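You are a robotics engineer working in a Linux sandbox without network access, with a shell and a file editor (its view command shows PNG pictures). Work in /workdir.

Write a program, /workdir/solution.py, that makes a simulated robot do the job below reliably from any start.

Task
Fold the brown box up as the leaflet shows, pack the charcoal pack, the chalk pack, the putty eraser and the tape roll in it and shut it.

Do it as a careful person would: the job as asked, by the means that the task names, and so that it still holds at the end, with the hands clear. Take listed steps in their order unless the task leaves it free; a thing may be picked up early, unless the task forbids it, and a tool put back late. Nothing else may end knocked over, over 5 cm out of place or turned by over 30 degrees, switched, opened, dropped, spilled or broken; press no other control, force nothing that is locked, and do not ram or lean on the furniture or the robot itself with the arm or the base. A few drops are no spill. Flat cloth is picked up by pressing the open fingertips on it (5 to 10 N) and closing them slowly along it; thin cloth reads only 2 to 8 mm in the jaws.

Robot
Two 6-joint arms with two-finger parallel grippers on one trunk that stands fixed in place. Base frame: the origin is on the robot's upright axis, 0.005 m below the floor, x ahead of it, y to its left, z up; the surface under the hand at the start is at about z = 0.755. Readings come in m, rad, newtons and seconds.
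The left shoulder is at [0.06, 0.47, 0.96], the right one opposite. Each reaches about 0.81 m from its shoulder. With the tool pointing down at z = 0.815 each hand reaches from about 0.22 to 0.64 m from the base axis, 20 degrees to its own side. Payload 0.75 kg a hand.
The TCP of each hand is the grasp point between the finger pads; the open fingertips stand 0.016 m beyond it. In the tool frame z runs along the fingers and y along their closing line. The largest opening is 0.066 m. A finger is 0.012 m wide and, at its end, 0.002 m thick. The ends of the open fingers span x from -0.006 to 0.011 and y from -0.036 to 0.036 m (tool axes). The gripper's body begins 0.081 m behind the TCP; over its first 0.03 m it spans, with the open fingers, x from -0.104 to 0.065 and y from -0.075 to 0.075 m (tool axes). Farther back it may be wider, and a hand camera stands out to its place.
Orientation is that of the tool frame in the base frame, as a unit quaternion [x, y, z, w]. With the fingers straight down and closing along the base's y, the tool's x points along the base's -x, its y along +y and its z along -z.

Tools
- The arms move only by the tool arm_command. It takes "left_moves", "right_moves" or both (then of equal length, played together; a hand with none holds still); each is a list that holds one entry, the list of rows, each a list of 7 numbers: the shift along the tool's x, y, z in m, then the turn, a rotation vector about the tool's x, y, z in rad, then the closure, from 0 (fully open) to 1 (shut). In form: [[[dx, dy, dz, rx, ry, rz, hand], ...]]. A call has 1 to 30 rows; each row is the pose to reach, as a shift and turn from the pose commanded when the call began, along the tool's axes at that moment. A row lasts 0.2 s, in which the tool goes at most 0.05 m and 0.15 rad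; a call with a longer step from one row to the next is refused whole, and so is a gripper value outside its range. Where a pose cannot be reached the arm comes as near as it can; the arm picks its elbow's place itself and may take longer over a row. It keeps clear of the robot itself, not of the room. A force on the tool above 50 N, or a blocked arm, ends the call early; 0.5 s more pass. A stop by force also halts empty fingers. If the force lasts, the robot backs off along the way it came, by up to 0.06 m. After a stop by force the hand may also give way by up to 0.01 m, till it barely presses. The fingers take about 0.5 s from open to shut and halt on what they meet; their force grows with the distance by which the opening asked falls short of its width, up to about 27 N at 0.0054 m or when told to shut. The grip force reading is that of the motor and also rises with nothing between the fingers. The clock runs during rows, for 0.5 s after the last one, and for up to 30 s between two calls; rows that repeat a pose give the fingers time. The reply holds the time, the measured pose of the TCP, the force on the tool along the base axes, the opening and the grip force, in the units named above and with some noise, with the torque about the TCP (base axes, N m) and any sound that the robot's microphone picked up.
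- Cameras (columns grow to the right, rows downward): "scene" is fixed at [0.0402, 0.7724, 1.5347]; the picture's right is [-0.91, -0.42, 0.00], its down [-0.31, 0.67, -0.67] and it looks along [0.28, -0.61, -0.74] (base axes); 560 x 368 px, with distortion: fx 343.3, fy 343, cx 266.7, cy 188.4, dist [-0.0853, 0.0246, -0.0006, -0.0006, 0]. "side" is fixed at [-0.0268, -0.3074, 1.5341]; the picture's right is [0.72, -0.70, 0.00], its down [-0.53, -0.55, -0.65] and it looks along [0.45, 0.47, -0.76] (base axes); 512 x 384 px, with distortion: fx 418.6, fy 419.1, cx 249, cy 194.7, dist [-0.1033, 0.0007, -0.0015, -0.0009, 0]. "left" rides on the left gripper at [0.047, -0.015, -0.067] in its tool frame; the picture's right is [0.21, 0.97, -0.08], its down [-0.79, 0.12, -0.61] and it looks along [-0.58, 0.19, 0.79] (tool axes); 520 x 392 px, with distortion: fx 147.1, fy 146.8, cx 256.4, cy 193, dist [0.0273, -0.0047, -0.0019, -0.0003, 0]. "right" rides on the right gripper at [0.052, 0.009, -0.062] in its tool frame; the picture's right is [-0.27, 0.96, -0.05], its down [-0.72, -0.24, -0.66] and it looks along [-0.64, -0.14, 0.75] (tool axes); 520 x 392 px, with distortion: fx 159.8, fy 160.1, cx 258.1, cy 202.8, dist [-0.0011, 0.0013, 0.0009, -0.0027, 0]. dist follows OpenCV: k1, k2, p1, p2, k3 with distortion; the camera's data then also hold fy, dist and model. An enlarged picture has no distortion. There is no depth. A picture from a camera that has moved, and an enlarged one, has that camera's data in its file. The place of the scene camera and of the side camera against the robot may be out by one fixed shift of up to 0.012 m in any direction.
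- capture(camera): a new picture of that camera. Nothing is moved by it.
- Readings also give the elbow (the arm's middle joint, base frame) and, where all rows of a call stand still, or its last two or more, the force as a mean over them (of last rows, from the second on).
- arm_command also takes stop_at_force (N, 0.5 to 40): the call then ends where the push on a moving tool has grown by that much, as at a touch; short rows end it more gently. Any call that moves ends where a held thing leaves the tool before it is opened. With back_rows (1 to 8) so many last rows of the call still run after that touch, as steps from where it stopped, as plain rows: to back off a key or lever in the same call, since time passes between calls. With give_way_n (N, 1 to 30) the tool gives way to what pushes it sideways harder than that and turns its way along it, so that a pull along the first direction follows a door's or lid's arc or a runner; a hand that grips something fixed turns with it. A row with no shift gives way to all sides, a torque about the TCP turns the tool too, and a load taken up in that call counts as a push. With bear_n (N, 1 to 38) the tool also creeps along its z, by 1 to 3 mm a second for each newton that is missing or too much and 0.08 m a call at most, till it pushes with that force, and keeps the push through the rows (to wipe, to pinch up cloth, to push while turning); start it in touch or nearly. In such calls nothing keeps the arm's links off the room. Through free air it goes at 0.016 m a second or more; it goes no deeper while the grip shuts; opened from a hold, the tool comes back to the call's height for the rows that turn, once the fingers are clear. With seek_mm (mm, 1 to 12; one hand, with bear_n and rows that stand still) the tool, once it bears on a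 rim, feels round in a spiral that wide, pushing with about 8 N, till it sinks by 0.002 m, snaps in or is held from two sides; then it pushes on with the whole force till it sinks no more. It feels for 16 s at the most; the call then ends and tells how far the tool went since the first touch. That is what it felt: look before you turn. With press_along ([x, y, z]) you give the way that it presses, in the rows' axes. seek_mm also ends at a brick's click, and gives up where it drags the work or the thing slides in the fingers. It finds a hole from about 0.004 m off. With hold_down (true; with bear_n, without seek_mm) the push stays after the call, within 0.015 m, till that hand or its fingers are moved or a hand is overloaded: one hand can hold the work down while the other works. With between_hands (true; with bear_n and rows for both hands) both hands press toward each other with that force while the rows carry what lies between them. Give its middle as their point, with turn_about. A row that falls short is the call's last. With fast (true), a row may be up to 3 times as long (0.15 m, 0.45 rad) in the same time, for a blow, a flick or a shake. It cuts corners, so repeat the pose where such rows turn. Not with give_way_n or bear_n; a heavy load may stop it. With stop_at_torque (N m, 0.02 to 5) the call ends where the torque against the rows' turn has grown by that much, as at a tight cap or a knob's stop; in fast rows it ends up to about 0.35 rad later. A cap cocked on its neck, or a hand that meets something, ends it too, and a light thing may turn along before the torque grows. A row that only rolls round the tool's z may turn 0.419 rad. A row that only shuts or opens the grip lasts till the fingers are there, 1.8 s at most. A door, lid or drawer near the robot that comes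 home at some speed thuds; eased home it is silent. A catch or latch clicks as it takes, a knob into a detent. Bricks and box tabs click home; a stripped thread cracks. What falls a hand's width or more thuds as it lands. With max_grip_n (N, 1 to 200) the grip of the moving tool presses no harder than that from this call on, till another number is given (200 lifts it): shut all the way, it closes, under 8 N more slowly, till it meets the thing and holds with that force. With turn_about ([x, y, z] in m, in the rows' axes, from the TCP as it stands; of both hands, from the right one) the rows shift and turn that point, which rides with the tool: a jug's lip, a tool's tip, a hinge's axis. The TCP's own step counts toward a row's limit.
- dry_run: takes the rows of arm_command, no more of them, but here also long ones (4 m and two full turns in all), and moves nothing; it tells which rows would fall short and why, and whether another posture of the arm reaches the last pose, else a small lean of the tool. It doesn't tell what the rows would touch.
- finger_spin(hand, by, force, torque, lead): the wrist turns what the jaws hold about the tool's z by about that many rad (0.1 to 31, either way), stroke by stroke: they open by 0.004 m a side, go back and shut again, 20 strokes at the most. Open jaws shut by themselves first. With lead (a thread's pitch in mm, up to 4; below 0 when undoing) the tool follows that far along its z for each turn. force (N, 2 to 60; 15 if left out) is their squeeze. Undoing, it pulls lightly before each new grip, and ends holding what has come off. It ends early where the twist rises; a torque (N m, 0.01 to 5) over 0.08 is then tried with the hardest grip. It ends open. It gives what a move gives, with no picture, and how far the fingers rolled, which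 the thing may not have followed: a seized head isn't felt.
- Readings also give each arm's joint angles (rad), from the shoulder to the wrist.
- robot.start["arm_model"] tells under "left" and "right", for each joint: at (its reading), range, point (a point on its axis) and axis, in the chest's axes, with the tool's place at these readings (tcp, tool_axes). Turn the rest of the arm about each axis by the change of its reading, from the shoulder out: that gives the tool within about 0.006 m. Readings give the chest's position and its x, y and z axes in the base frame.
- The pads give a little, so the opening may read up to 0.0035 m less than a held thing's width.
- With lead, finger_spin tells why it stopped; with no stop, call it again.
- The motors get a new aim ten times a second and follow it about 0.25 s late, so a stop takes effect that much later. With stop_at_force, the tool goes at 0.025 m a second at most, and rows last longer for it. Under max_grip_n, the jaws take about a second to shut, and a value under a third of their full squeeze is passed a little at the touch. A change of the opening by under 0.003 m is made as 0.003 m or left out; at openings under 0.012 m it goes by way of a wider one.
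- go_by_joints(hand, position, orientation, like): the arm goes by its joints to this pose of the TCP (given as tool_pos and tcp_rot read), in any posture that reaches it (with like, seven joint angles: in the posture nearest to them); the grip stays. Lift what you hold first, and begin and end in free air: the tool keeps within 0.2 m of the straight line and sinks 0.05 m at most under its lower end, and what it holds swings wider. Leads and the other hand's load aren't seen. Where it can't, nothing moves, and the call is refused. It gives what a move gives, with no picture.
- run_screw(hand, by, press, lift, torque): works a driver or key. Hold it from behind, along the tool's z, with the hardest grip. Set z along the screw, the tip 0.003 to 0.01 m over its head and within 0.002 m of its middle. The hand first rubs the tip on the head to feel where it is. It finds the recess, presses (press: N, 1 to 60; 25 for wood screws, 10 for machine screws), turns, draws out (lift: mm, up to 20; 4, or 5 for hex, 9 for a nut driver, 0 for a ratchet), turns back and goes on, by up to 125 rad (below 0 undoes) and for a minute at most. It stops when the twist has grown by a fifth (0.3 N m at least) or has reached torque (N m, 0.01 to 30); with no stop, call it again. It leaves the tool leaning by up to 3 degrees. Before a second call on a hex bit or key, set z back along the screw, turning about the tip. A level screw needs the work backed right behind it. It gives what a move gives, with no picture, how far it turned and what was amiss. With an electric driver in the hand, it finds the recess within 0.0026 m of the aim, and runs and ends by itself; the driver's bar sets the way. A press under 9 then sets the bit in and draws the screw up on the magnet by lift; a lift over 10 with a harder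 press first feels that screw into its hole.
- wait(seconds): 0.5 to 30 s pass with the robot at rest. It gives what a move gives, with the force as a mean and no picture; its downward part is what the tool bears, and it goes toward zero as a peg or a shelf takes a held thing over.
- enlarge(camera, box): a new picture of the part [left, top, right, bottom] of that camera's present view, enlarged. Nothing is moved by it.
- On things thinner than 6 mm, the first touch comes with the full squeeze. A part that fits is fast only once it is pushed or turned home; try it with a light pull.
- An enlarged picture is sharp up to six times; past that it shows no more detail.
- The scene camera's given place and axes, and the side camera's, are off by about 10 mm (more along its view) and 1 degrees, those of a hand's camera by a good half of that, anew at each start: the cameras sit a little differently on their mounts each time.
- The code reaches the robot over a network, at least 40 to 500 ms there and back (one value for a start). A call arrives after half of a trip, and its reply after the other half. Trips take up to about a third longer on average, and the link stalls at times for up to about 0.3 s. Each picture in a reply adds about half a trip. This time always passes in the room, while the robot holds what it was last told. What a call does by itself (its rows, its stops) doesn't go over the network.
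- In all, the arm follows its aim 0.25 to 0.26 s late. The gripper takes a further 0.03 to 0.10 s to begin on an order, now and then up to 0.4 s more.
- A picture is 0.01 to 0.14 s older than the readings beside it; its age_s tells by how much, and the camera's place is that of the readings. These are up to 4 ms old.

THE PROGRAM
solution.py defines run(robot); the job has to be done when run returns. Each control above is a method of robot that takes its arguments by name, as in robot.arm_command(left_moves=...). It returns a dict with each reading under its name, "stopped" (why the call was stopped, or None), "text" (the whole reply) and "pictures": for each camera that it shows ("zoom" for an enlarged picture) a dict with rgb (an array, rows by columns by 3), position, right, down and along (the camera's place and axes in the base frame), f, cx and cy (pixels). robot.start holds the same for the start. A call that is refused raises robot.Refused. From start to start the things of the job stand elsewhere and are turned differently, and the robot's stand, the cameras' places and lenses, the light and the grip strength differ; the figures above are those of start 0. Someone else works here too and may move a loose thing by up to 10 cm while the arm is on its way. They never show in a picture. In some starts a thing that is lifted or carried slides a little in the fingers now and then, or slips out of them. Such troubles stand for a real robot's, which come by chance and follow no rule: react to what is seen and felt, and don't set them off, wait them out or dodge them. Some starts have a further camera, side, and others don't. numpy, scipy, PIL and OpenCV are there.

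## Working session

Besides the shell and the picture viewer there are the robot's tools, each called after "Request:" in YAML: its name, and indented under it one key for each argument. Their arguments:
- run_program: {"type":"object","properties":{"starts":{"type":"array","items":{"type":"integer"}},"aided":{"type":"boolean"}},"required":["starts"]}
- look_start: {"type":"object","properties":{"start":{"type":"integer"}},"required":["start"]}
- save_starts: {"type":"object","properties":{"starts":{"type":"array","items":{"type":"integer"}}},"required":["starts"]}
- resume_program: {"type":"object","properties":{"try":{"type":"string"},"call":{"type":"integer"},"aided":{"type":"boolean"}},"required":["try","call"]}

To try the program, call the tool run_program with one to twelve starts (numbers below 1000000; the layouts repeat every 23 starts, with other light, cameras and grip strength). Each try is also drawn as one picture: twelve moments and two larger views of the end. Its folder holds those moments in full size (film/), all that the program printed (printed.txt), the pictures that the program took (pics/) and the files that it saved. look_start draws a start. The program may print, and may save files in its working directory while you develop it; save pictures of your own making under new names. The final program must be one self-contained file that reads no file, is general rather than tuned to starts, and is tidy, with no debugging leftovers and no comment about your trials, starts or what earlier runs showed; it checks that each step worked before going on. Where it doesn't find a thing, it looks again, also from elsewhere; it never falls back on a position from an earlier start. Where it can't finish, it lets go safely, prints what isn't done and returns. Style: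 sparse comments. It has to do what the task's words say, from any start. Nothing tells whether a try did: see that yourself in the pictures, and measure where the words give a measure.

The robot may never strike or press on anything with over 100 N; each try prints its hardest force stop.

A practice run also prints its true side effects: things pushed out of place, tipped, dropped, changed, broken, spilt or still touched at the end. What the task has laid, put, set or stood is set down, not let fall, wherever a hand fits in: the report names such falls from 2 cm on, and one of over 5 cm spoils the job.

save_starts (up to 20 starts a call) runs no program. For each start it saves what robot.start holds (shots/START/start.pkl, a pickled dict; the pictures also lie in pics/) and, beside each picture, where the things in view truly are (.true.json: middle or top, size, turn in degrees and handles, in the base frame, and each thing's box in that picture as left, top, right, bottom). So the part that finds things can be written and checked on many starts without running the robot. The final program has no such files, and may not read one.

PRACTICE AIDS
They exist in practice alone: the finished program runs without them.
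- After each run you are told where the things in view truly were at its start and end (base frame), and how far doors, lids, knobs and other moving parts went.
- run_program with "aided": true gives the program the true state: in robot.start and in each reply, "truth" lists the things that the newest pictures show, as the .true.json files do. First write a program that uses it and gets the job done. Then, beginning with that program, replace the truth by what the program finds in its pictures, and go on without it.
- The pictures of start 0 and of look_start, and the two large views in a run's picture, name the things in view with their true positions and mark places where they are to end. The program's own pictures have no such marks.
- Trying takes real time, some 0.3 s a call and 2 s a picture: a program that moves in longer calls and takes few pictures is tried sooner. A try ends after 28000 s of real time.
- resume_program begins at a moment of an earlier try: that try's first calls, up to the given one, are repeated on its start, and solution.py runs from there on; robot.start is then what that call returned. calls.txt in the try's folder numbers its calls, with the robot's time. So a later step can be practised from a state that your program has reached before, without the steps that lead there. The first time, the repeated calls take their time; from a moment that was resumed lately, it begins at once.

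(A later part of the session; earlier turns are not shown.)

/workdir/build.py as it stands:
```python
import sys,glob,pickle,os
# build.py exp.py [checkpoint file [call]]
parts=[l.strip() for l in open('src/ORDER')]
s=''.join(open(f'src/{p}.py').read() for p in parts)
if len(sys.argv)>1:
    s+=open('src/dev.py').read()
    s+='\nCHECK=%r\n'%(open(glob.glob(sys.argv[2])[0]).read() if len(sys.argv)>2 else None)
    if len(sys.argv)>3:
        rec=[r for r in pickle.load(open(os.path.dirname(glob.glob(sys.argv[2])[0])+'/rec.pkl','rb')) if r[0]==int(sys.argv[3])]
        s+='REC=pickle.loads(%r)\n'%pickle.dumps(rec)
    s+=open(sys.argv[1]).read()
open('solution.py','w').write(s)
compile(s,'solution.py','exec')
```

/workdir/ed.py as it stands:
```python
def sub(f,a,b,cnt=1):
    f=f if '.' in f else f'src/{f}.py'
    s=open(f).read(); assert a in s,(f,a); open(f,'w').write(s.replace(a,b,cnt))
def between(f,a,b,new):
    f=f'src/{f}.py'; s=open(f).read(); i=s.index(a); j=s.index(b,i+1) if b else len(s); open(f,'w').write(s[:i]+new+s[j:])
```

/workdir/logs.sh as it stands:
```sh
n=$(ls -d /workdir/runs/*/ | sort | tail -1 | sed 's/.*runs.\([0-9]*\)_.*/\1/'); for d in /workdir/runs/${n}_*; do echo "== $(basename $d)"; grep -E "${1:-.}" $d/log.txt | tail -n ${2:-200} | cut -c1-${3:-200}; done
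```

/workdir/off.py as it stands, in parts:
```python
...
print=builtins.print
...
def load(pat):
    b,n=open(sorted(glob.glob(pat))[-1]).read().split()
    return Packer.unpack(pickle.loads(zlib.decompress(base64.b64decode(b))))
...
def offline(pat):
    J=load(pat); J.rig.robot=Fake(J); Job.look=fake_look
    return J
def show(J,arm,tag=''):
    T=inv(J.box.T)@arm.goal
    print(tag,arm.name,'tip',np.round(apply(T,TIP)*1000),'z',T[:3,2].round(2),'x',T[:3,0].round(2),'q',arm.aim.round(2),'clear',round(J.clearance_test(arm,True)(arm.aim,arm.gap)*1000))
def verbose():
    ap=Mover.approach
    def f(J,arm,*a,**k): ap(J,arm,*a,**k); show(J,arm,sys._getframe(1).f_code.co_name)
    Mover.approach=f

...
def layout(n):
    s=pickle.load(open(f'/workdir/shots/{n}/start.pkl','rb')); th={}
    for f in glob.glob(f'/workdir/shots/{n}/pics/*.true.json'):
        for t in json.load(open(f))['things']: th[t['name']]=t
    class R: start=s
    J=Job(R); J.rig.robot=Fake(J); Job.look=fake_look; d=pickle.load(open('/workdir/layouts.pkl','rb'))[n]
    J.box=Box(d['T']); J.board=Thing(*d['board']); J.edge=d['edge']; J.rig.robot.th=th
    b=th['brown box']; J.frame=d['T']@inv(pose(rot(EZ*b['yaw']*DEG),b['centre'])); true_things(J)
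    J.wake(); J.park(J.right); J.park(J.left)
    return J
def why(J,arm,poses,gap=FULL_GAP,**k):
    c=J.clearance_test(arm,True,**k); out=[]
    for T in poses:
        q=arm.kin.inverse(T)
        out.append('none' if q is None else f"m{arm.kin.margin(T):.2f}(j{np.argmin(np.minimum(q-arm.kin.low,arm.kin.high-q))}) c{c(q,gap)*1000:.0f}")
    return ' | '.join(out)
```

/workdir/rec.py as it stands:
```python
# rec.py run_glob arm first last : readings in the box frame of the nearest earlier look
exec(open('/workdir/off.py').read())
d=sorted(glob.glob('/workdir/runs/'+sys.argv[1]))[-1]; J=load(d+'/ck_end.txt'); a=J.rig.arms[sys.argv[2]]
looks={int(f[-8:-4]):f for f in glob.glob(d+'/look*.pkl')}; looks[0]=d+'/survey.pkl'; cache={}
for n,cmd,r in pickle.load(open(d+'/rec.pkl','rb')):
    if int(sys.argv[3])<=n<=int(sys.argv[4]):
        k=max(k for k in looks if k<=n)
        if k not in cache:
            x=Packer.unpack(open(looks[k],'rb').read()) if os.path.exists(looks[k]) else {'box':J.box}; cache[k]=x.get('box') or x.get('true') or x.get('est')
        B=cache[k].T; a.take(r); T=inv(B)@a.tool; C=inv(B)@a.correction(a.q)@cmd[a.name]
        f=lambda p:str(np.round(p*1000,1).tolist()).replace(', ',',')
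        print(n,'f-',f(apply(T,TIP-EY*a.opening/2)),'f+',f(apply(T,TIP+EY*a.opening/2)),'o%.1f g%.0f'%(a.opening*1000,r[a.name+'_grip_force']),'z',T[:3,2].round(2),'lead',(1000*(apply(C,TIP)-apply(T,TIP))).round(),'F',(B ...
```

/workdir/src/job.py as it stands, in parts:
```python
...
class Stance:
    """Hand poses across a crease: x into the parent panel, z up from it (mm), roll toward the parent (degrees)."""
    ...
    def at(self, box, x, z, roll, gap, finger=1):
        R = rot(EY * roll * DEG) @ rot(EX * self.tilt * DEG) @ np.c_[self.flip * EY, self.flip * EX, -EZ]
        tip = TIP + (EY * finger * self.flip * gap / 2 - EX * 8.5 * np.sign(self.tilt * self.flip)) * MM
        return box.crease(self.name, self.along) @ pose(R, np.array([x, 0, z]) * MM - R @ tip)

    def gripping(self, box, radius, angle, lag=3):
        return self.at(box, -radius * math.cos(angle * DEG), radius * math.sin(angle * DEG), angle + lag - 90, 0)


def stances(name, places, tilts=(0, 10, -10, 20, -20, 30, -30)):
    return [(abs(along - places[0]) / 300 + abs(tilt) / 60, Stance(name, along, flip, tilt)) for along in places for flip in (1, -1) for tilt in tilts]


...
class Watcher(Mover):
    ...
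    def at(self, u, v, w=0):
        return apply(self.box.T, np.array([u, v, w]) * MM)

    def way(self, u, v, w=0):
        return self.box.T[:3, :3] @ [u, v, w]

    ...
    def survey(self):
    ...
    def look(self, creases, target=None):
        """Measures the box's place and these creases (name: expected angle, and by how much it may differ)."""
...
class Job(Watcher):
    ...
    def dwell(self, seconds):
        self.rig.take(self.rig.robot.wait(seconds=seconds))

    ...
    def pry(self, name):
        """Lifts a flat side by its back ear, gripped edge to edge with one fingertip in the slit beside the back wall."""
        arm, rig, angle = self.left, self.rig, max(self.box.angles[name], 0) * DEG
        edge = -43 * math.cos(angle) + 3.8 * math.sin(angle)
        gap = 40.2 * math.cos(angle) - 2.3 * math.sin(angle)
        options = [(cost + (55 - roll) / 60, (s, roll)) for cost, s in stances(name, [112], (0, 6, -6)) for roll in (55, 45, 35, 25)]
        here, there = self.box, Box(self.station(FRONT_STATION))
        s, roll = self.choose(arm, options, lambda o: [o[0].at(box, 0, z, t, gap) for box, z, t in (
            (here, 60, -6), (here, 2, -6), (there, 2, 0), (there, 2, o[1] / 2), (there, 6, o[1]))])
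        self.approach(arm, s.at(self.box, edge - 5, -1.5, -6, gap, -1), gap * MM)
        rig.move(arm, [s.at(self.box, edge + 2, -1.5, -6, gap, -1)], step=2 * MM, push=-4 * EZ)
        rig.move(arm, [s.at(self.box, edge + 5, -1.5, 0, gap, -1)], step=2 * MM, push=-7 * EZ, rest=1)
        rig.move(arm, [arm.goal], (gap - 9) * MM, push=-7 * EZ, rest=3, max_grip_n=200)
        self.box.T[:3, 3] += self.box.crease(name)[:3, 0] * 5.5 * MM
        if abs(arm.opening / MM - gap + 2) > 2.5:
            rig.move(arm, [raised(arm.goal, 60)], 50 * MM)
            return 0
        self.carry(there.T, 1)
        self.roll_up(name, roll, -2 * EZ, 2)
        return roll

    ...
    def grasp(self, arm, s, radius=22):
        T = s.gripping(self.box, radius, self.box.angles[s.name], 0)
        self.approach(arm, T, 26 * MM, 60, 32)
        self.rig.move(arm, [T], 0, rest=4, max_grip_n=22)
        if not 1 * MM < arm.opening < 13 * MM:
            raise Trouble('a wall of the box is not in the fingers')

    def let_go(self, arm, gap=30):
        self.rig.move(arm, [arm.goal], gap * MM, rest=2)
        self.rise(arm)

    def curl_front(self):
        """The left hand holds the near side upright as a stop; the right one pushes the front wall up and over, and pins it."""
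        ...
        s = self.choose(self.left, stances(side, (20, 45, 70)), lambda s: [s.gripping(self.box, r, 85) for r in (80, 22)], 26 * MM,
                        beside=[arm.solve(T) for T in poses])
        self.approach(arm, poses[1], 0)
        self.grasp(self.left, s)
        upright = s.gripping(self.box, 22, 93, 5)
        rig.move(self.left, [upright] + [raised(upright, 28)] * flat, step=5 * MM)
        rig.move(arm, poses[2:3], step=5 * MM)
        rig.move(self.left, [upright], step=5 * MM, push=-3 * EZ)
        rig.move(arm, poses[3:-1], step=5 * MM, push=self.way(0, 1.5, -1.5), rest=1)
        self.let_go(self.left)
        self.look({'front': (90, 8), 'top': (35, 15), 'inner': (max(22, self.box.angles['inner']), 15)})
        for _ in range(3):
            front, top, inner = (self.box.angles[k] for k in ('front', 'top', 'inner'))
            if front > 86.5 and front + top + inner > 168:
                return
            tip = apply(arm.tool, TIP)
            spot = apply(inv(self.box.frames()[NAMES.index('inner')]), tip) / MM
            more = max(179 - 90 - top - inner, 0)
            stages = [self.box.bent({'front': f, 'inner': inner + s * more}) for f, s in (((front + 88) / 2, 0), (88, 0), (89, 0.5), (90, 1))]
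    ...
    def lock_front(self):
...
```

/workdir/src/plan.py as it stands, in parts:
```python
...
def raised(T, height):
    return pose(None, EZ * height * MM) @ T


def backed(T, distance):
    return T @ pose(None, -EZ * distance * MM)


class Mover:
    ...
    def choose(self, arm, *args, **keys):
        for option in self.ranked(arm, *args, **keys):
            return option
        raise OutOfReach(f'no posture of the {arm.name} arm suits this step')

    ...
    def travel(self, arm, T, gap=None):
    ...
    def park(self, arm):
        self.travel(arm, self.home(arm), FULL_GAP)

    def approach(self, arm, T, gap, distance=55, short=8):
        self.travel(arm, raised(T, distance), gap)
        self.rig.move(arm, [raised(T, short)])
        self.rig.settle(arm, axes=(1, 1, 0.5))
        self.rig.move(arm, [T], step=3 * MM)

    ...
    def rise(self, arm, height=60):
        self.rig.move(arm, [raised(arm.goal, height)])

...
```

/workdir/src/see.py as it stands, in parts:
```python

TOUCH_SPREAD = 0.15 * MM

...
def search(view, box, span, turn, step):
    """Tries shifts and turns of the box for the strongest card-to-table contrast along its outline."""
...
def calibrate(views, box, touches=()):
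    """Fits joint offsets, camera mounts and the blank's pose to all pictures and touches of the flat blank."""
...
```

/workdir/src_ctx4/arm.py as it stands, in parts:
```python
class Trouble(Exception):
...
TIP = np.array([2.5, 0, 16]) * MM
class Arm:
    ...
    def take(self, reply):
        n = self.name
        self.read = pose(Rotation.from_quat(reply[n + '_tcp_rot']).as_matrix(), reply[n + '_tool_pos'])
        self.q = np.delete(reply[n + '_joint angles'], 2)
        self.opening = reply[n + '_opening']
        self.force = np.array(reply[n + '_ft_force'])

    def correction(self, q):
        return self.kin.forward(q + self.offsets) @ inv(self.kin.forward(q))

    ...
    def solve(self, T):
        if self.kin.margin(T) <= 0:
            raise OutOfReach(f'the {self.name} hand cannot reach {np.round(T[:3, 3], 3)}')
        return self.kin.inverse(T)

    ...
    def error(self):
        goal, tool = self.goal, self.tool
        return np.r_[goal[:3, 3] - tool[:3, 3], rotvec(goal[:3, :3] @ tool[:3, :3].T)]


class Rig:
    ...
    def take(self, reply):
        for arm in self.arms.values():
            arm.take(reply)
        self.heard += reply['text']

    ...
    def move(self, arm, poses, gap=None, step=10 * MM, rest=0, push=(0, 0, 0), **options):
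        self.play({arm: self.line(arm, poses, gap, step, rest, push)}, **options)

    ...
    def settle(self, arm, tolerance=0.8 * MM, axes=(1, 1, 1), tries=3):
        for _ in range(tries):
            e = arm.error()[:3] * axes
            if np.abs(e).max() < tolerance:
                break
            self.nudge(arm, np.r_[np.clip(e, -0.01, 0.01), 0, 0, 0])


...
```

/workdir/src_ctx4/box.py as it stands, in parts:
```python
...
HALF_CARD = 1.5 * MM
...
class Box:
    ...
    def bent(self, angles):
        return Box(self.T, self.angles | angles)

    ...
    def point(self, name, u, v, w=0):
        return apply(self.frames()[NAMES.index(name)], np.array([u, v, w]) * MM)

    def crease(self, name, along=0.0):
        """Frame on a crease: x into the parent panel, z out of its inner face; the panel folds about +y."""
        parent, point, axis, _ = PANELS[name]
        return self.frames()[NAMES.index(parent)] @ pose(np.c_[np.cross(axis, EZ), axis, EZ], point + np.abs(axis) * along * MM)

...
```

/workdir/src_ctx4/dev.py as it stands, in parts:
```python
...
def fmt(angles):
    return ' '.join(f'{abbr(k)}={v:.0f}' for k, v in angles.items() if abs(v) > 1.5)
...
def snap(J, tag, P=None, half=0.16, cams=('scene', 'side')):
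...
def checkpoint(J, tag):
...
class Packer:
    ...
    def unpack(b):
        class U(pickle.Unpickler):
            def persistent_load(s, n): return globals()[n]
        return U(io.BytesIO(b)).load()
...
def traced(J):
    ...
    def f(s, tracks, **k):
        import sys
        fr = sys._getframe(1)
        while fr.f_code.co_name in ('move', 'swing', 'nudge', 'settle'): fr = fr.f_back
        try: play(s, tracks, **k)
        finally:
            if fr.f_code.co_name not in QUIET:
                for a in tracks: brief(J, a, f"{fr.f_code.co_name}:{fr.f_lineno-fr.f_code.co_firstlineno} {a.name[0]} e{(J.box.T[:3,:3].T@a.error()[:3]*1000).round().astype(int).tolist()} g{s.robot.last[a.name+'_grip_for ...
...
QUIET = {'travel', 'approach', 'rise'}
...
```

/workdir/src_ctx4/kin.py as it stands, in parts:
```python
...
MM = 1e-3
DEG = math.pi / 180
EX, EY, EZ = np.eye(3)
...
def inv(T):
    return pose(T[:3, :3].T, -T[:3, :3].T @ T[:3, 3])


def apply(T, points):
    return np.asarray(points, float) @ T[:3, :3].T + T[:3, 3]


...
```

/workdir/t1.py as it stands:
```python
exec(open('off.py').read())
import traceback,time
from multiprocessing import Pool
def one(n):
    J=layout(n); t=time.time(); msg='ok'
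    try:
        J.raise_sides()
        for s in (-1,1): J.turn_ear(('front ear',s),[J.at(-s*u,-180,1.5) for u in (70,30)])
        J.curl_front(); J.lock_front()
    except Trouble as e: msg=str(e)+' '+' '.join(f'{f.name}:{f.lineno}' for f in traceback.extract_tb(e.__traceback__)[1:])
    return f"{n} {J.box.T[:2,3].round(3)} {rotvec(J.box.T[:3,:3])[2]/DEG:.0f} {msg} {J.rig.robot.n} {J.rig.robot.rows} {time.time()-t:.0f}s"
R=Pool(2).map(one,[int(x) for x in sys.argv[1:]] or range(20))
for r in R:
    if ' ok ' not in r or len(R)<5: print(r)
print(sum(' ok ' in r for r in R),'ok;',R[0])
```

```bash
cd /workdir && python3 rec.py '045*t0' left 93 98; python3 rec.py '045*t0' left 137 143;  python3 rec.py '045*t0' left 210 216; python3 - <<'E'
exec(open('/workdir/off.py').read())
for k in (0,2):
    J=load(f'runs/045_start{k}/ck_end.txt')
    for a in (J.left,J.right): print(k,a.name,(a.offsets*1000).round(),(a.mount*1000).round(), a.shoulder_bias*1000)
    for n,v in J.fixed.items(): print(n,(v.mount*1000).round())
E
```

```text
93 f- [-141.4,111.7,-1.9] f+ [-101.1,111.6,2.3] o40.6 g0 z [ 0.1   0.   -0.99] lead [-0. -1.  0.] F [ 2. -1.  6.]
94 f- [-139.1,111.3,-2.0] f+ [-97.7,111.0,2.0] o41.6 g2 z [ 0.1  0.  -1. ] lead [ 7. -1.  1.] F [-14.   8.  10.]
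95 f- [-134.8,110.5,1.5] f+ [-96.2,110.5,1.0] o38.6 g0 z [-0.01  0.   -1.  ] lead [ 6.  0. -3.] F [-18.  11.  20.]
96 f- [-127.0,110.3,1.2] f+ [-97.0,110.3,1.1] o30.0 g0 z [-0. -0. -1.] lead [ 3.  0. -3.] F [-8.  6. 19.]
97 f- [-135.7,110.5,59.5] f+ [-85.6,110.5,59.4] o50.1 g0 z [-0.   -0.01 -1.  ] lead [ 8. -4. 14.] F [ -1.   1. -10.]
98 f- [-120.9,-40.9,134.2] f+ [-145.3,20.3,134.2] o65.9 g0 z [ 0.24  0.1  -0.97] lead [ 2. -3.  5.] F [-6. 14. -1.]
137 f- [-141.4,110.6,6.0] f+ [-101.9,111.0,10.2] o39.8 g0 z [ 0.11  0.   -0.99] lead [ 4. -1. 11.] F [  9. -10.  -8.]
138 f- [-140.5,112.1,-1.9] f+ [-100.9,112.4,2.4] o39.8 g0 z [ 0.11  0.   -0.99] lead [-0.  1.  1.] F [ 0. -2.  7.]
139 f- [-135.8,112.4,-1.9] f+ [-96.1,112.9,2.2] o39.9 g0 z [ 0.1   0.   -0.99] lead [ 4. -1.  2.] F [-8.  7.  5.]
140 f- [-134.2,112.1,-1.6] f+ [-94.9,112.6,-1.9] o39.3 g0 z [-0.01 -0.   -1.  ] lead [ 5. -0.  1.] F [-13.   9.  10.]
141 f- [-133.1,112.4,-1.4] f+ [-94.7,112.9,-1.7] o38.4 g25 z [-0.01 -0.   -1.  ] lead [ 4. -1.  1.] F [-8.  4.  8.]
142 f- [-175.8,174.0,-0.7] f+ [-138.4,165.3,-0.4] o38.4 g25 z [ 0.   -0.01 -1.  ] lead [ 4. -1.  7.] F [ 8. -9. -9.]
143 f- [-162.1,170.7,30.9] f+ [-135.5,164.2,4.0] o38.4 g26 z [-0.68  0.16 -0.71] lead [ 3. -1.  3.] F [-11.   6.   4.]
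210 f- [98.4,119.2,12.0] f+ [138.0,119.6,8.3] o39.8 g0 z [-0.09  0.11 -0.99] lead [ 8. -2. 22.] F [21. -5. -6.]
211 f- [97.5,119.1,3.9] f+ [137.2,119.6,0.4] o39.8 g1 z [-0.09  0.11 -0.99] lead [ 2. -1.  1.] F [-7.  3.  7.]
212 f- [93.1,119.6,3.4] f+ [133.0,120.0,0.2] o40.0 g1 z [-0.08  0.1  -0.99] lead [ 5. -3. 16.] F [20. -5. -4.]
213 f- [90.4,119.7,-0.1] f+ [129.6,120.0,0.7] o39.3 g0 z [ 0.02  0.1  -0.99] lead [ 1. -3. 11.] F [19. -4.  0.]
214 f- [90.3,119.7,-0.0] f+ [128.7,120.1,0.8] o38.4 g25 z [ 0.02  0.1  -0.99] lead [ 2. -3. 10.] F [18. -4.  2.]
215 f- [92.2,120.2,-0.1] f+ [130.6,120.4,0.4] o38.4 g25 z [ 0.01  0.1  -0.99] lead [ 6. -0.  6.] F [-18.   5.   3.]
216 f- [89.1,119.2,2.3] f+ [116.2,119.5,29.6] o38.4 g25 z [ 0.7   0.11 -0.7 ] lead [-0. -0.  1.] F [ 4. -0.  6.]
0 left [-10.  -9.   3.  35. -42.  77.] [ 0.  1. -1. -6. -2. -5.] [ 5.079 -0.758]
0 right [-14.  -2.  -2.  33. -32.  43.] [ -2.  -2. -18.  -9.  -3.  -1.] [10.097 -0.466]
scene [ -0. -10.  -7.  -4. -17.  -3.]
side [ 4. -6.  0. -2.  3. -8.]
2 left [ 4.  0.  2. -7.  7. 23.] [-2. -4.  3. -9.  5.  7.] [ 0.396 -1.989]
2 right [-11.   2.  -3.  34.  13. -16.] [  1.   3.  -3. -10.   2.  -0.] [ 1.751 -0.423]
scene [ 2. -1. 18. -1.  2. 14.]
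side [ 4.  1.  4. 10. 14. -1.]
```

```bash
cd /workdir && cat > t5.py <<'E'
exec(open('/workdir/off.py').read())
for d in sorted(glob.glob('/workdir/runs/'+sys.argv[1])):
    J=load(d+'/ck_end.txt'); B=Packer.unpack(open(d+'/survey.pkl','rb').read())['box'].T
    end=int(re.search(r'#(\d+) SURVEY',open(d+'/log.txt').read()).group(1))
    for a in (J.right,J.left):
        line=''
        for n,cmd,r in pickle.load(open(d+'/rec.pkl','rb')):
            if n>end: break
            a.take(r); T=inv(B)@a.tool
            z=apply(T,np.array([(x, y, 16) for x in (-6, 11) for y in (-2, 2)]) * MM)[:,2].min()*1000
            if z<25: line+=f' {z:.1f}/{a.force[2]:.0f}'; p=apply(T,TIP)
            elif line: print(d[-6:],a.name[0],(p[:2]*1000).round(),line); line=''
E
python3 t5.py '045*'
```

```text
start0 r [ -75. -149.]  11.9/5 4.4/4 3.9/5 1.5/7 1.5/8
start0 l [ -75. -120.]  10.0/5 12.0/3 10.3/-8 11.7/-7 4.8/5 2.6/4 1.4/5 0.5/6 0.5/9
start0 l [  75. -122.]  10.1/4 10.0/-6 11.0/2 11.0/2 1.4/4 1.2/7 1.6/8
start0 l [ 77. 118.]  12.3/6 11.3/3 11.2/-4 11.9/2 7.4/5 4.0/5 2.8/5 2.7/12 2.7/14
start0 l [-75. 119.]  13.2/6 12.6/3 13.0/-7 11.9/4 4.6/5 2.1/5 1.3/14 1.2/22
start2 r [ -74. -152.]  16.6/5 17.4/4 17.0/-6 17.2/0 8.9/5 6.0/5 3.7/5 1.7/7 1.7/10 1.6/13
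start2 r [  31. -149.]  15.4/5 16.2/3 10.3/5 7.8/5 4.6/5 1.7/5 1.6/8 1.4/12
start2 r [-77. -42.]  15.3/4 13.6/2 16.3/3 17.9/-6 8.7/5 5.3/4 2.8/4 1.6/5 1.5/6 1.5/12
start2 l [ -77. -120.]  16.1/5 10.6/5 7.9/4 6.0/5 1.1/5 1.0/9 1.0/12 1.1/13
start2 l [  78. -123.]  12.6/5 14.5/4 13.0/-8 10.1/5 6.3/7 4.1/6 1.3/6 1.1/4 1.9/5
start2 l [ 75. 121.]  16.2/5 13.4/3 16.0/-2 14.0/-8 10.5/5 8.8/5 5.8/5 3.3/5 1.5/6 1.5/9
start2 l [-76. 120.]  17.1/5 9.9/4 7.6/6 5.5/6 2.4/6 1.5/8 1.4/14
```

```bash
cd /workdir && cat > t6.py <<'E'
exec(open('/workdir/off.py').read())
np.set_printoptions(precision=1)
for d in sorted(glob.glob('/workdir/runs/'+sys.argv[1])):
    S=Packer.unpack(open(d+'/survey.pkl','rb').read()); B=S['box'].T; views=S['views']
    for v in views: v.log=np.log(cv2.GaussianBlur(v.rgb.astype(np.float32), (0, 0), 0.8) + 25)
    arms={v.arm.name:v.arm for v in views if v.arm}
    end=int(re.search(r'#(\d+) SURVEY',open(d+'/log.txt').read()).group(1)); touches=[]
    for a in (arms['right'],arms['left']):
        last=None
        for n,cmd,r in pickle.load(open(d+'/rec.pkl','rb')):
            if n>end: break
            a.take(r); T=inv(B)@a.tool
            C=np.array([(x, y, 16) for x in (-6, 11) for y in (-2, 2)]) * MM
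            z=apply(T,C)[:,2]
            if z.min()<.025: last=(a,a.q.copy(),apply(a.read,C[z.argmin()]))
            elif last: touches.append(last); last=None
    def rep(tag,box):
        print(tag,'off',(box.T[:3,3]-S['th']['brown box']['centre'])*1000,'res',np.array([(apply(a.correction(q),p)[2]-box.T[2,3]-HALF_CARD)*1000 for a,q,p in touches]))
        print('   xy',np.array([apply(inv(box.T)@a.correction(q),p)[:2]*1000 for a,q,p in touches]).ravel())
        for a in arms.values(): print('   ',a.name,(a.offsets*1000).round(),(a.mount*1000).round())
    rep('as run',S['box'])
    box=calibrate(views,S['box']); rep('cam',box)
    for TOUCH_SPREAD in (1*MM,0.5*MM):
        box=calibrate(views,box,touches); rep(TOUCH_SPREAD,box)
E
python3 t6.py '045*'
```

```text
as run off [ 8.8 -0.5  2.1] res [-0.  -1.   0.1  1.2 -0.3]
   xy [ -80.  -155.9  -69.  -126.1   70.5 -114.3   68.1  119.8  -80.6  125.6]
    left [-10.  -9.   3.  35. -42.  77.] [ 0.  1. -1. -6. -2. -5.]
    right [-14.  -2.  -2.  33. -32.  43.] [ -2.  -2. -18.  -9.  -3.  -1.]
cam off [ 9.4 -0.6 -0.8] res [-0.2  2.4  3.7  4.5  2.9]
   xy [ -80.7 -156.1  -69.2 -125.9   70.5 -114.1   67.8  120.2  -81.   125.9]
    left [-11. -11.   4.  36. -44.  76.] [-0. -2.  1. -6. -2. -5.]
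    right [-15.   3.  -2.  33. -35.  43.] [ -2.  -2. -18. -10.  -2.  -1.]
0.001 off [ 9.2 -0.7  1.7] res [-0.4 -0.8  0.4  1.4 -0. ]
   xy [ -80.2 -155.9  -69.1 -126.    70.5 -114.2   68.1  120.   -80.7  125.7]
    left [-11.  -9.   3.  36. -43.  76.] [-0.  0. -1. -6. -2. -5.]
    right [-15.  -1.  -2.  33. -32.  43.] [ -2.  -2. -18. -10.  -3.  -1.]
0.0005 off [ 9.2 -0.8  1.9] res [-0.1 -0.9  0.2  1.2 -0.2]
   xy [ -80.1 -155.9  -69.1 -126.    70.5 -114.2   68.1  120.   -80.7  125.7]
    left [-10.  -9.   3.  36. -43.  76.] [-0.  1. -1. -5. -2. -5.]
    right [-15.  -1.  -2.  33. -32.  43.] [ -2.  -2. -18.  -9.  -3.  -1.]
as run off [-2.   1.4 -1. ] res [ 0.1 -0.1 -0.  -0.4  0.4 -0.  -0.1]
   xy [ -69.2 -144.5   28.1 -157.7  -76.8  -33.3  -70.  -125.4   82.2 -115.2   82.2  115.9  -69.5  113.5]
    left [ 4.  0.  2. -7.  7. 23.] [-2. -4.  3. -9.  5.  7.]
    right [-11.   2.  -3.  34.  13. -16.] [  1.   3.  -3. -10.   2.  -0.]
cam off [-1.1  0.2  1.4] res [-0.8 -0.8 -0.6 -0.9  0.5 -0.6 -1. ]
   xy [ -69.  -144.    28.3 -157.3  -76.5  -32.6  -69.9 -125.6   82.3 -114.8   82.3  116.5  -69.3  113.7]
    left [ 4. -2.  1. -7.  5. 19.] [-2. -4.  2. -8.  8.  6.]
    right [-14.  -2.  -2.  34.  15. -17.] [ 1.  4. -4. -9.  2. -0.]
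0.001 off [-1.2  0.2  0.5] res [-0.1 -0.1  0.1 -0.5  0.9 -0.1 -0.5]
   xy [ -69.  -144.1   28.3 -157.3  -76.5  -32.6  -70.  -125.5   82.2 -114.8   82.2  116.5  -69.5  113.7]
    left [ 4. -2.  1. -7.  4. 19.] [-2. -4.  3. -8.  8.  7.]
    right [-14.  -2.  -1.  34.  14. -17.] [ 1.  3. -4. -9.  2. -0.]
0.0005 off [-1.2  0.4 -0.2] res [ 0.  -0.1  0.1 -0.5  0.8 -0.1 -0.3]
   xy [ -69.1 -144.2   28.2 -157.4  -76.5  -32.8  -70.1 -125.5   82.1 -114.8   82.1  116.4  -69.5  113.7]
    left [ 4. -0.  1. -7.  4. 20.] [-2. -4.  3. -8.  8.  7.]
    right [-13.  -0.  -2.  34.  14. -17.] [ 1.  3. -3. -9.  2. -0.]
```

```bash
cd /workdir && cp -r src src_ctx5 && cat ed.py && python3 - <<'E'
from ed import *
sub('see','TOUCH_SPREAD = 0.15 * MM','TOUCH_SPREAD = 0.5 * MM')
between('job','''        self.approach(arm, s.at(self.box, edge - 5, -1.5, -6, gap, -1), gap * MM)''','''        if abs(arm.opening / MM - gap + 2) > 2.5:''',
'''        self.approach(arm, s.at(self.box, edge - 5, -1.5, -8, gap, -1), gap * MM)
        rig.move(arm, [s.at(self.box, edge + 8, -1.5, -8, gap, -1)], step=2 * MM, push=-1 * EZ)
        rig.move(arm, [s.at(self.box, edge + 13, -1.5, 0, gap, -1)], step=2 * MM, push=-5 * EZ, rest=1)
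        rig.move(arm, [arm.goal], (gap - 9) * MM, push=-7 * EZ, rest=3, max_grip_n=200)
        across = self.box.crease(name)[:3, 0]
        self.box.T[:3, 3] += across * (14 * MM - arm.error()[:3] @ across)
''')
sub('job','''(here, 60, -6), (here, 2, -6)''','''(here, 60, -8), (here, 2, -8)''')
E
grep -n "def pry" -A24 src/job.py | tail -14
```

```text
def sub(f,a,b,cnt=1):
    f=f if '.' in f else f'src/{f}.py'
    s=open(f).read(); assert a in s,(f,a); open(f,'w').write(s.replace(a,b,cnt))
def between(f,a,b,new):
    f=f'src/{f}.py'; s=open(f).read(); i=s.index(a); j=s.index(b,i+1) if b else len(s); open(f,'w').write(s[:i]+new+s[j:])
186-        rig.move(arm, [s.at(self.box, edge + 13, -1.5, 0, gap, -1)], step=2 * MM, push=-5 * EZ, rest=1)
187-        rig.move(arm, [arm.goal], (gap - 9) * MM, push=-7 * EZ, rest=3, max_grip_n=200)
188-        across = self.box.crease(name)[:3, 0]
189-        self.box.T[:3, 3] += across * (14 * MM - arm.error()[:3] @ across)
190-        if abs(arm.opening / MM - gap + 2) > 2.5:
191-            rig.move(arm, [raised(arm.goal, 60)], 50 * MM)
192-            return 0
193-        self.carry(there.T, 1)
194-        self.roll_up(name, roll, -2 * EZ, 2)
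195-        return roll
196-
197-    def lever(self, name):
198-        """Raises a lifted side further: one fingertip pins the crease, the other clamps the cut edge."""
199-        arm, rig, press = self.left, self.rig, -12 * EZ
```

```bash
cd /workdir && python3 - <<'E'
from ed import *
sub('job','''        rig.move(arm, poses[3:-1], step=5 * MM, push=self.way(0, 1.5, -1.5), rest=1)
''','''        rig.move(arm, poses[3:-1], step=5 * MM, push=self.way(0, 1.5, -1.5))
        rig.move(arm, poses[-1:], step=3 * MM, push=-3.5 * EZ, rest=1)
        rig.settle(arm, 1.5 * MM)
''')
sub('job','''self.look({'front': (90, 8), 'top': (35, 15), 'inner': (max(22, self.box.angles['inner']), 15)})''','''self.look({'front': (90, 6), 'top': (45, 12), 'inner': (max(45, self.box.angles['inner']), 15)})''')
E
cat > src/e3.py <<'E'
def experiment(J,rig,L,R,spy):
    traced(J); QUIET.update(('pause','grasp','let_go'))
    J.curl_front(); checkpoint(J,'pin'); J.lock_front(); snap(J,'end')
E
python3 build.py src/e3.py runs/045_start0/ck_ears.txt
```

```text
(no output)
```

Request:
resume_program:
  try: "045_start0"
  call: 335
  aided: true

```text
start 0: the program ran to its end; ended at 928 s after 62 calls; force stops 0; side effects: none; picture: runs/046_start0/film.png
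truly, at the start (base frame, m): brown box middle [0.468, 0.219, 0.756], turned 13.0 degrees; charcoal pack middle [0.326, -0.111, 0.771], turned 107.0 degrees; brown box inside top [0.468, 0.221, 0.758], turned 13.0 degrees; chalk pack middle [0.409, -0.101, 0.771], turned 160.0 degrees; putty eraser middle [0.484, -0.08, 0.771], turned 111.0 degrees; tape roll middle [0.576, -0.013, 0.771], turned -128.0 degrees; narrow green board middle [0.447, -0.073, 0.758], turned 108.0 degrees; red drape middle [0.419, -0.323, 0.773], its own corners [[0.386, -0.309, 0.755], [0.342, -0.379, 0.772], [0.495, -0.379, 0.755], [0.438, -0.234, 0.755]], 28% lying open; brown box left side middle [0.357, 0.193, 0.756], turned to 0.0 degrees (shut 90.0, open 0.0); brown box left front ear middle [0.386, 0.074, 0.756], turned to -0.0 degrees (shut 90.0, open 0.0); brown box left back ear middle [0.33, 0.308, 0.756], turned to 0.0 degrees (shut 90.0, open 0.0); brown box inner wall middle [0.508, 0.053, 0.756], turned to 0.0 degrees (shut 90.0, open 0.0); brown box front wall middle [0.496, 0.103, 0.756], turned to -0.0 degrees (shut 90.0, open 0.0); brown box wall top middle [0.502, 0.078, 0.756], turned to -0.0 degrees (shut 90.0, open 0.0); brown box back wall middle [0.44, 0.335, 0.756], turned to -0.0 degrees (shut 90.0, open 0.0); brown box left lid wing middle [0.311, 0.425, 0.756], turned to 0.0 degrees (shut 90.0, open 0.0)
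truly, at the end (base frame, m): brown box middle [0.403, 0.237, 0.756], turned -1.0 degrees; charcoal pack middle [0.326, -0.111, 0.771], turned 107.0 degrees; brown box inside top [0.403, 0.239, 0.758], turned -1.0 degrees; chalk pack middle [0.409, -0.101, 0.771], turned 160.0 degrees; putty eraser middle [0.484, -0.08, 0.771], turned 111.0 degrees; tape roll middle [0.576, -0.013, 0.771], turned -128.0 degrees; brown box inner wall middle [0.401, 0.129, 0.815], turned to 21.7 degrees (shut 90.0, open 0.0); brown box wall top middle [0.4, 0.114, 0.795], turned to 57.4 degrees (shut 90.0, open 0.0); brown box left front ear middle [0.334, 0.145, 0.783], turned to 88.4 degrees (shut 90.0, open 0.0); brown box front wall middle [0.4, 0.127, 0.774], turned to 51.3 degrees (shut 90.0, open 0.0); brown box right front ear middle [0.467, 0.142, 0.783], turned to 88.3 degrees (shut 90.0, open 0.0); brown box left side middle [0.309, 0.24, 0.779], turned to 81.6 degrees (shut 90.0, open 0.0); brown box right side middle [0.498, 0.235, 0.779], turned to 81.8 degrees (shut 90.0, open 0.0); brown box left back ear middle [0.311, 0.359, 0.778], turned to -1.0 degrees (shut 90.0, open 0.0); brown box back wall middle [0.406, 0.357, 0.756], turned to -0.0 degrees (shut 90.0, open 0.0); brown box right back ear middle [0.501, 0.354, 0.778], turned to -1.0 degrees (shut 90.0, open 0.0)
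truly, parts that move: brown box left side turns from 90 (shut) to 0 (open) degrees: 0 at the start, -0.8 to 137.2 on the way, 81.6 at the end; brown box left front ear turns from 90 (shut) to 0 (open) degrees: -0 at the start, -3.9 to 148.2 on the way, 88.4 at the end; brown box left back ear turns from 90 (shut) to 0 (open) degrees: 0 at the start, -4.1 to 0 on the way, -1 at the end; brown box inner wall turns from 90 (shut) to 0 (open) degrees: 0 at the start, 0 to 41.6 on the way, 21.7 at the end; brown box front wall turns from 90 (shut) to 0 (open) degrees: -0 at the start, -3.1 to 90.7 on the way, 51.3 at the end; brown box wall top turns from 90 (shut) to 0 (open) degrees: -0 at the start, -0.1 to 97.5 on the way, 57.4 at the end; brown box back wall turns from 90 (shut) to 0 (open) degrees: -0 at the start, -2.4 to 0.6 on the way, -0 at the end; brown box left lid wing turns from 90 (shut) to 0 (open) degrees: 0 at the start, 0 to 0.4 on the way, 0.4 at the end
```

```bash
cd /workdir && ./logs.sh . 40 170
```

```text
== 046_start0
#350 curl_front:25 l e[-3,0,-1] g27 [-87.4,44.6,51.1] F[-1,0,-10] o2.0 box [399,233,774] -1 t9 s-=88 fe-=88 fe+=88
#351 curl_front:26 r e[-2,5,2] g21 [-72.5,-185.6,1.9] F[-8,-20,6] o0.0 box [401,239,773] 0 t9 
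#352 curl_front:27 l e[-1,-4,2] g27 [-89.4,48.9,19.8] F[2,2,10] o2.7 box [400,238,756] 0 t0 front=9 top=5 inner=4 s-=92 s+=82
#354 curl_front:28 r e[2,-3,-3] g21 [-75.6,-69.6,66.9] F[-9,-21,9] o0.0 box [400,238,756] -1 t0 front=91 top=40 inner=11 fe-=90 fe+=95
#355 curl_front:29 r e[-1,-1,-6] g20 [-73.1,-55.9,57.6] F[-6,-16,11] o0.0 box [400,238,756] -1 t0 top=65 inner=13 s+=84 fe+=99
#365 LOOK [409,238] -1 d[-4,-1] a0.77 front=88(+1) top=82(-49) inner=16(+24) s-=88(-7) s+=88(-6) fe+=97(-8)
CHECKPOINT pin call 365
#371 follow:2 l e[-1,-1,-5] g3 [53.5,-82.3,42.4] F[0,1,15] o35.1 box [401,238,756] -1 t0 front=87 top=95 inner=17 s-=90 s+=91 fe+=92
#372 lock_front:21 r e[1,0,11] g22 [-75.7,-78.6,62.0] F[9,18,-10] o0.0 box [401,238,757] -1 t0 fe+=90
#373 follow:2 l e[-5,5,-20] g16 [58.0,-100.2,43.1] F[-17,12,20] o15.4 box [401,235,774] -1 t11 top=97 inner=42 back=-2
#374 follow:2 l e[-6,5,-20] g16 [58.1,-100.6,43.1] F[-12,9,22] o15.3 box [402,235,773] -1 t10 
#375 lock_front:26 l e[-6,9,-22] g6 [58.3,-102.9,43.5] F[-19,11,20] o15.5 box [402,234,778] -1 t13 inner=34
#376 lock_front:26 l e[-6,9,-22] g9 [58.3,-102.9,43.7] F[-19,13,20] o15.0 box [402,234,778] -1 t13 
#377 lock_front:26 l e[-6,9,-22] g13 [58.4,-102.9,43.8] F[-8,4,24] o13.9 box [402,234,777] -1 t12 inner=36
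#378 lock_front:31 r e[4,0,10] g21 [-79.4,-85.5,51.4] F[1,4,4] o0.0 box [402,234,777] -1 t12 
#382 lock_front:34 r e[0,1,3] g21 [-74.6,-85.8,45.7] F[-7,-14,18] o0.0 box [402,235,771] -1 t9 
#383 lock_front:34 r e[0,1,3] g21 [-74.5,-85.7,45.8] F[2,6,18] o0.0 box [403,235,771] -1 t9 
#384 lock_front:34 r e[-1,1,3] g21 [-74.2,-85.9,45.8] F[5,10,26] o0.0 box [403,235,771] -1 t9 
#385 lock_front:34 r e[-1,1,3] g21 [-74.1,-86.3,45.8] F[-2,1,36] o0.0 box [403,235,772] -1 t10 
#386 lock_front:34 r e[-1,2,3] g21 [-74.0,-86.8,45.7] F[5,12,42] o0.0 box [403,235,773] -1 t10 
#387 lock_front:37 r e[-1,0,3] g21 [-74.0,-84.7,45.5] F[-9,-16,7] o0.0 box [403,235,772] -1 t10 
#390 lock_front:40 l e[-2,1,-2] g0 [54.7,-87.1,24.7] F[-11,8,3] o59.6 box [403,236,756] -2 t0 top=92 inner=32 back=0 s+=89
#397 LOOK [412,237] -1 d[1,-1] a0.60 front=51(-4) top=57(+8) inner=22(+22) s-=82(+7) s+=82(+6) fe+=88(+8)
Traceback (most recent call last):
  File "solution.py", line 1423, in run
    try: experiment(J, J.rig, J.rig.left, J.rig.right, spy)
         ~~~~~~~~~~^^^^^^^^^^^^^^^^^^^^^^^^^^^^^^^^^^^^^^^^
  File "solution.py", line 1496, in experiment
    J.curl_front(); checkpoint(J,'pin'); J.lock_front(); snap(J,'end')
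                                         ~~~~~~~~~~~~^^
  File "solution.py", line 1323, in lock_front
    raise Trouble('the tabs of the front wall did not click')
<run_path>.Trouble: the tabs of the front wall did not click
CHECKPOINT end call 397
```

```bash
cd /workdir
python3 - <<'E'
from ed import *
between('job','    def curl_front(self):','        rig.heard = \'\'\n        for force in (6, 10, 15):','''    def raise_front(self):
        """The left hand lifts the box by its near side, the right one gets under the front wall and pushes it up."""
        arm, rig, side = self.right, self.rig, ('side', -1)
        arc = [(-108, 4), (-84, 4), (-77, 17), (-62, 39), (-44, 54), (-24, 63), (-8, 64), (5, 63)]

        def path(option):
            s, rolls = option
            poses = [s.at(self.box, x, z, np.interp(x, (-88, 0), rolls), 0) for x, z in arc]
            return [raised(poses[0], 50)] + poses

        options = [(abs(tilt) / 100 + abs(along + 76) / 200 + abs(a + 45) / 100 + abs(b + 45) / 100, (Stance('front', along, flip, tilt), (a, b)))
                   for along in (-74, -50) for flip in (1, -1) for tilt in (0, 12, -12, 24, -24)
                   for a, b in ((-45, -45), (-35, -45), (-35, -58), (-30, -70))]
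        self.park(self.left)
        poses = path(self.choose(arm, options, path, 0))
        s = self.choose(self.left, stances(side, (20, 45, 70)), lambda s: [s.gripping(self.box, r, 85) for r in (80, 22)], 26 * MM,
                        beside=[arm.solve(T) for T in poses])
        self.approach(arm, poses[1], 0)
        self.grasp(self.left, s)
        upright = s.gripping(self.box, 22, 88, 3)
        rig.move(self.left, [upright, raised(upright, 28)], step=5 * MM)
        rig.move(arm, poses[2:3], step=5 * MM)
        rig.move(self.left, [upright], step=5 * MM, push=-3 * EZ)
        rig.move(arm, poses[3:], step=5 * MM, push=self.way(0, 2, 0))
        self.dwell(10)
        rig.move(arm, poses[:4:-1] + [backed(poses[5], 45)], step=5 * MM)
        self.park(arm)
        self.let_go(self.left)
        self.look({'front': (54, 8), 'top': (3, 5), 'inner': (0, 3)})

    def curled(self, angles):
        return self.box.bent(dict(zip(('front', 'top', 'inner'), angles)))

    def crease_inner(self):
        """Bends the inner wall on its own crease; only pushed, it would give at the wall's top instead."""
        arm, rig = self.left, self.rig
        rest = np.array([self.box.angles[k] for k in ('front', 'top', 'inner')])
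        front, top = min(rest[0], 30), rest[1] + 11

        def path(option):
            s, most = option
            stages = [rest + [0, 0, max(70 - rest.sum(), 0)], (front + 8, top, 50), (front, top, 75), (front, top, most - front - top)]
            poses = [s.gripping(self.curled(a), 11, a[2], 6 * (a[2] > 45)) for a in stages]
            return [backed(poses[0], 48)] + poses

        options = [(cost + (148 - most) / 20, (s, most)) for cost, s in stances('inner', (0, 15, -15)) for most in (148, 143, 138, 133)]
        s, most = self.choose(arm, options, path, 10 * MM, box=self.curled((0, 0, 0)))
        poses = path((s, most))
        self.travel(arm, poses[0], 36 * MM)
        rig.settle(arm, 1.5 * MM)
        rig.move(arm, poses[1:2], step=5 * MM)
        rig.move(arm, poses[1:2], 0, rest=5, max_grip_n=22)
        rig.move(arm, poses[2:], step=5 * MM, push=-5 * EZ)
        rig.settle(arm, 2 * MM)
        self.dwell(10)
        inner = self.keeps * (most - front - top)
        rig.move(arm, [s.gripping(self.curled((*rest[:2], inner)), 11, inner, 0)], step=5 * MM)
        rig.move(arm, [arm.goal], 30 * MM, rest=2)
        rig.move(arm, [backed(arm.goal, 50)])
        self.look({'front': (rest[0] - 3, 6), 'top': (rest[1], 4), 'inner': (inner, 10)})

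    def lock_front(self):
        arm, rig = self.left, self.rig
        rest = np.array([self.box.angles[k] for k in ('front', 'top', 'inner')])

        def astride(s, angles, radius=36, roll=13, slack=0):
            """The inner fingertip on the inner wall, the outer finger on the front wall's upper edge."""
            box, r = self.curled(angles), roll * DEG
            tip, edge = apply(inv(box.crease('front')), np.array([box.point('inner', 0, -148.5 - radius, -1.5), box.point('front', 0, -142, -1.5)])) / MM
            dx, dz = tip[0] - edge[0], edge[2] - tip[2]
            gap = dx * math.cos(r) + dz * math.sin(r) - 0.123 * max(0, dz * math.cos(r) - dx * math.sin(r)) + slack
            return s.at(box, tip[0], tip[2], roll, gap), gap * MM

        def follow(*stages, **options):
            poses, gaps = zip(*[astride(s, *stage) for stage in stages])
            rig.move(arm, poses, gaps, step=3 * MM, **options)

        first, last = (rest - [0, 0, 14], 36, -12, 28), (90, 57, 123)
        s = self.choose(arm, stances('front', (10, 30, 50)), lambda s: [raised(astride(s, *first)[0], 30), astride(s, last)[0]], 45 * MM)
        self.approach(arm, *astride(s, *first), 30)
        follow((rest + [8, 2, 6], 36, -12, 18), (rest + [15, 4, 12], 35, -12, 12), ((73, 9, 80), 34, -12, 8), push=-1.5 * EZ, max_grip_n=18)
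        follow(((76, 11, 88), 35, -12, 1), ((83, 13, 94), 36, -6), ((90, 15, 100), 37, 0), push=-4 * EZ)
        rig.settle(arm, 1.5 * MM)
        for stage in (((90, 33, 102), 37, 8), ((90, 45, 108), 38, 13)):
            follow(stage, push=-5 * EZ)
            rig.settle(arm, 2 * MM, (0, 0, 1))
        follow(((90, 50, 117), 36, 13, -2), (last, 35, 13, -8), push=-2 * EZ, rest=3)
''')
between('job','        rig.heard = \'\'\n        for force in (6, 10, 15):',None,'''        rig.heard = ''
        for force in (6, 10, 15):
            rig.move(arm, [astride(s, last, 35, 3)[0]], 2 * MM, step=2 * MM, push=-4 * EZ, rest=3, max_grip_n=force)
            if arm.opening < 10.3 * MM:
                break
        options = [(abs(tilt) / 100 + abs(roll + 35) / 100, Stance('front', -72, flip, tilt).at(self.box, 11.5, 49, roll, 0))
                   for flip in (1, -1) for tilt in (0, 12, -12, 24, -24) for roll in (-35, -45, -58, -70)]
        T = self.choose(self.right, options, lambda T: [raised(T, 50), T], 0)
        self.approach(self.right, raised(T, 10), 0, 40, 4)
        for force in range(12, 61, 6):
            rig.move(self.right, [T], step=3 * MM, push=-force * EZ, rest=2)
            if 'click' in rig.heard or np.linalg.norm(self.right.force) > 40:
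                break
        rig.move(self.right, [T], push=-10 * EZ)
        self.rise(self.right, 40)
        self.park(self.right)
        rig.move(arm, [s.at(self.box, 40, 20, 0, 60)], 60 * MM, step=3 * MM, rest=2)
        self.rise(arm, 70)
        if 'click' not in rig.heard:
            self.look({'front': (55, 12), 'top': (40, 15), 'inner': (70, 12)})
            raise Trouble('the tabs of the front wall did not click')
        self.look({'front': (89.5, 1), 'top': (88, 2), 'inner': (91, 2)})
''')
E
cat > src/e3.py <<'E'
def experiment(J,rig,L,R,spy):
    traced(J); QUIET.update(('grasp','let_go'))
    J.raise_front(); checkpoint(J,'front'); J.crease_inner(); checkpoint(J,'inner'); J.lock_front(); snap(J,'end')
E
sed -i 's/J.curl_front(); J.lock_front()/J.raise_front(); J.crease_inner(); J.lock_front()/' t1.py
sed -i "s/while fr.f_code.co_name in ('move', 'swing', 'nudge', 'settle')/while fr.f_code.co_name in ('move', 'swing', 'nudge', 'settle', 'pause', 'follow')/" src/dev.py
python3 t1.py 0 2; python3 build.py src/e3.py runs/045_start0/ck_ears.txt
```

```text
0 [0.405 0.235] 0 no posture of the right arm suits this step lock_front:1328 choose:870 157 1510 2s
2 [0.405 0.235] 0 no posture of the right arm suits this step lock_front:1328 choose:870 158 1530 2s
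0 ok; 0 [0.405 0.235] 0 no posture of the right arm suits this step lock_front:1328 choose:870 157 1510 2s
```

```bash
cd /workdir && python3 - <<'E'
from ed import *
sub('job','''        rig.heard = ''
        for force in (6, 10, 15):''','''        self.box, rig.heard = self.curled(last), ''
        for force in (6, 10, 15):''')
E
cat > t7.py <<'E'
exec(open('off.py').read())
J=offline('runs/045_start0/ck_ears.txt'); verbose()
J.raise_front(); J.crease_inner(); print(fmt(J.box.angles))
try: J.lock_front()
except Trouble as e:
    print(e); show(J,J.left)
    for flip in (1,-1):
      for tilt in (0,12,-12,24,-24):
        print(flip,tilt,why(J,J.right,[Stance('front', -72, flip, tilt).at(J.box, 11.5, 49, roll, 0) for roll in (-35,-45,-58,-70)],0))
E
python3 t7.py
```

```text
raise_front right tip [ -74. -205.    4.] z [-0.    0.57 -0.82] x [-1.  0.  0.] q [0.95 0.73 1.59 0.87 0.45 0.24] clear 22
grasp left tip [-95.  20.  22.] z [ 0.15  0.   -0.99] x [ 0. -1. -0.] q [ 0.76  0.24  2.27 -0.2   0.52  2.49] clear 36
front=51 top=3 inner=60 s-=82 fe-=88 s+=82 fe+=88
lock_front left tip [  10. -143.   72.] z [-0.    0.21 -0.98] x [-1.  0.  0.] q [ 0.87  0.84  0.98 -0.14  1.48  0.88] clear 74
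no posture of the right arm suits this step
 left tip [ 10. -92.  14.] z [ 0.   -0.05 -1.  ] x [-1.  0. -0.] q [0.72 0.67 1.51 0.05 0.93 0.68] clear 35
1 0 m0.24(j1) c-30 | m0.30(j1) c-27 | m0.31(j1) c-10 | m0.27(j1) c2
1 12 m0.13(j1) c-47 | m0.21(j1) c-42 | m0.24(j1) c-23 | m0.20(j1) c-15
1 -12 m0.30(j1) c-13 | m0.12(j1) c-11 | m0.09(j1) c3 | m0.31(j1) c11
1 24 none | m0.01(j1) c-32 | m0.08(j1) c-30 | m0.06(j1) c-24
1 -24 m0.32(j1) c-3 | m0.05(j1) c1 | m0.08(j3) c9 | m-0.02(j3) c15
-1 0 m0.25(j1) c-22 | m0.31(j1) c-19 | m0.23(j5) c-13 | m0.27(j1) c-6
-1 12 m0.15(j1) c-26 | m0.23(j1) c-22 | m0.04(j5) c-25 | m0.21(j1) c-16
-1 -12 m0.31(j1) c-14 | m0.11(j1) c-12 | m0.08(j1) c2 | m0.31(j1) c3
-1 24 none | m0.05(j1) c-29 | m-0.05(j5) c-32 | m0.08(j1) c-34
-1 -24 m0.32(j1) c-10 | m0.05(j1) c-15 | m0.08(j3) c-17 | m-0.00(j3) c-17
```

```bash
cd /workdir && python3 - <<'E'
from ed import *
sub('job','''        options = [(abs(tilt) / 100 + abs(roll + 35) / 100, Stance('front', -72, flip, tilt).at(self.box, 11.5, 49, roll, 0))
                   for flip in (1, -1) for tilt in (0, 12, -12, 24, -24) for roll in (-35, -45, -58, -70)]
        T = self.choose(self.right, options, lambda T: [raised(T, 50), T], 0)
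''','')
sub('job','''        s = self.choose(arm, stances('front', (10, 30, 50)), lambda s: [raised(astride(s, *first)[0], 30), astride(s, last)[0]], 45 * MM)
''','''        options = [(abs(tilt) / 100 + abs(roll + 45) / 100, Stance('front', -72, flip, tilt).at(self.box, 11.5, 49, roll, 0))
                   for flip in (1, -1) for tilt in (0, 12, -12, 24, -24) for roll in (-35, -45, -58, -70)]
        self.park(arm)
        T = self.choose(self.right, options, lambda T: [raised(T, 50), T], 0, self.curled(last))
        s = self.choose(arm, stances('front', (20, 40, 60)), lambda s: [raised(astride(s, *first)[0], 30), astride(s, last, 35, 3)[0]], 45 * MM,
                        beside=[self.right.solve(T)])
''')
E
python3 t1.py 0 2; python3 build.py src/e3.py runs/045_start0/ck_ears.txt
```

```text
0 [0.405 0.235] 0 ok 171 1646 3s
2 [0.405 0.235] 0 ok 172 1666 3s
2 ok; 0 [0.405 0.235] 0 ok 171 1646 3s
```

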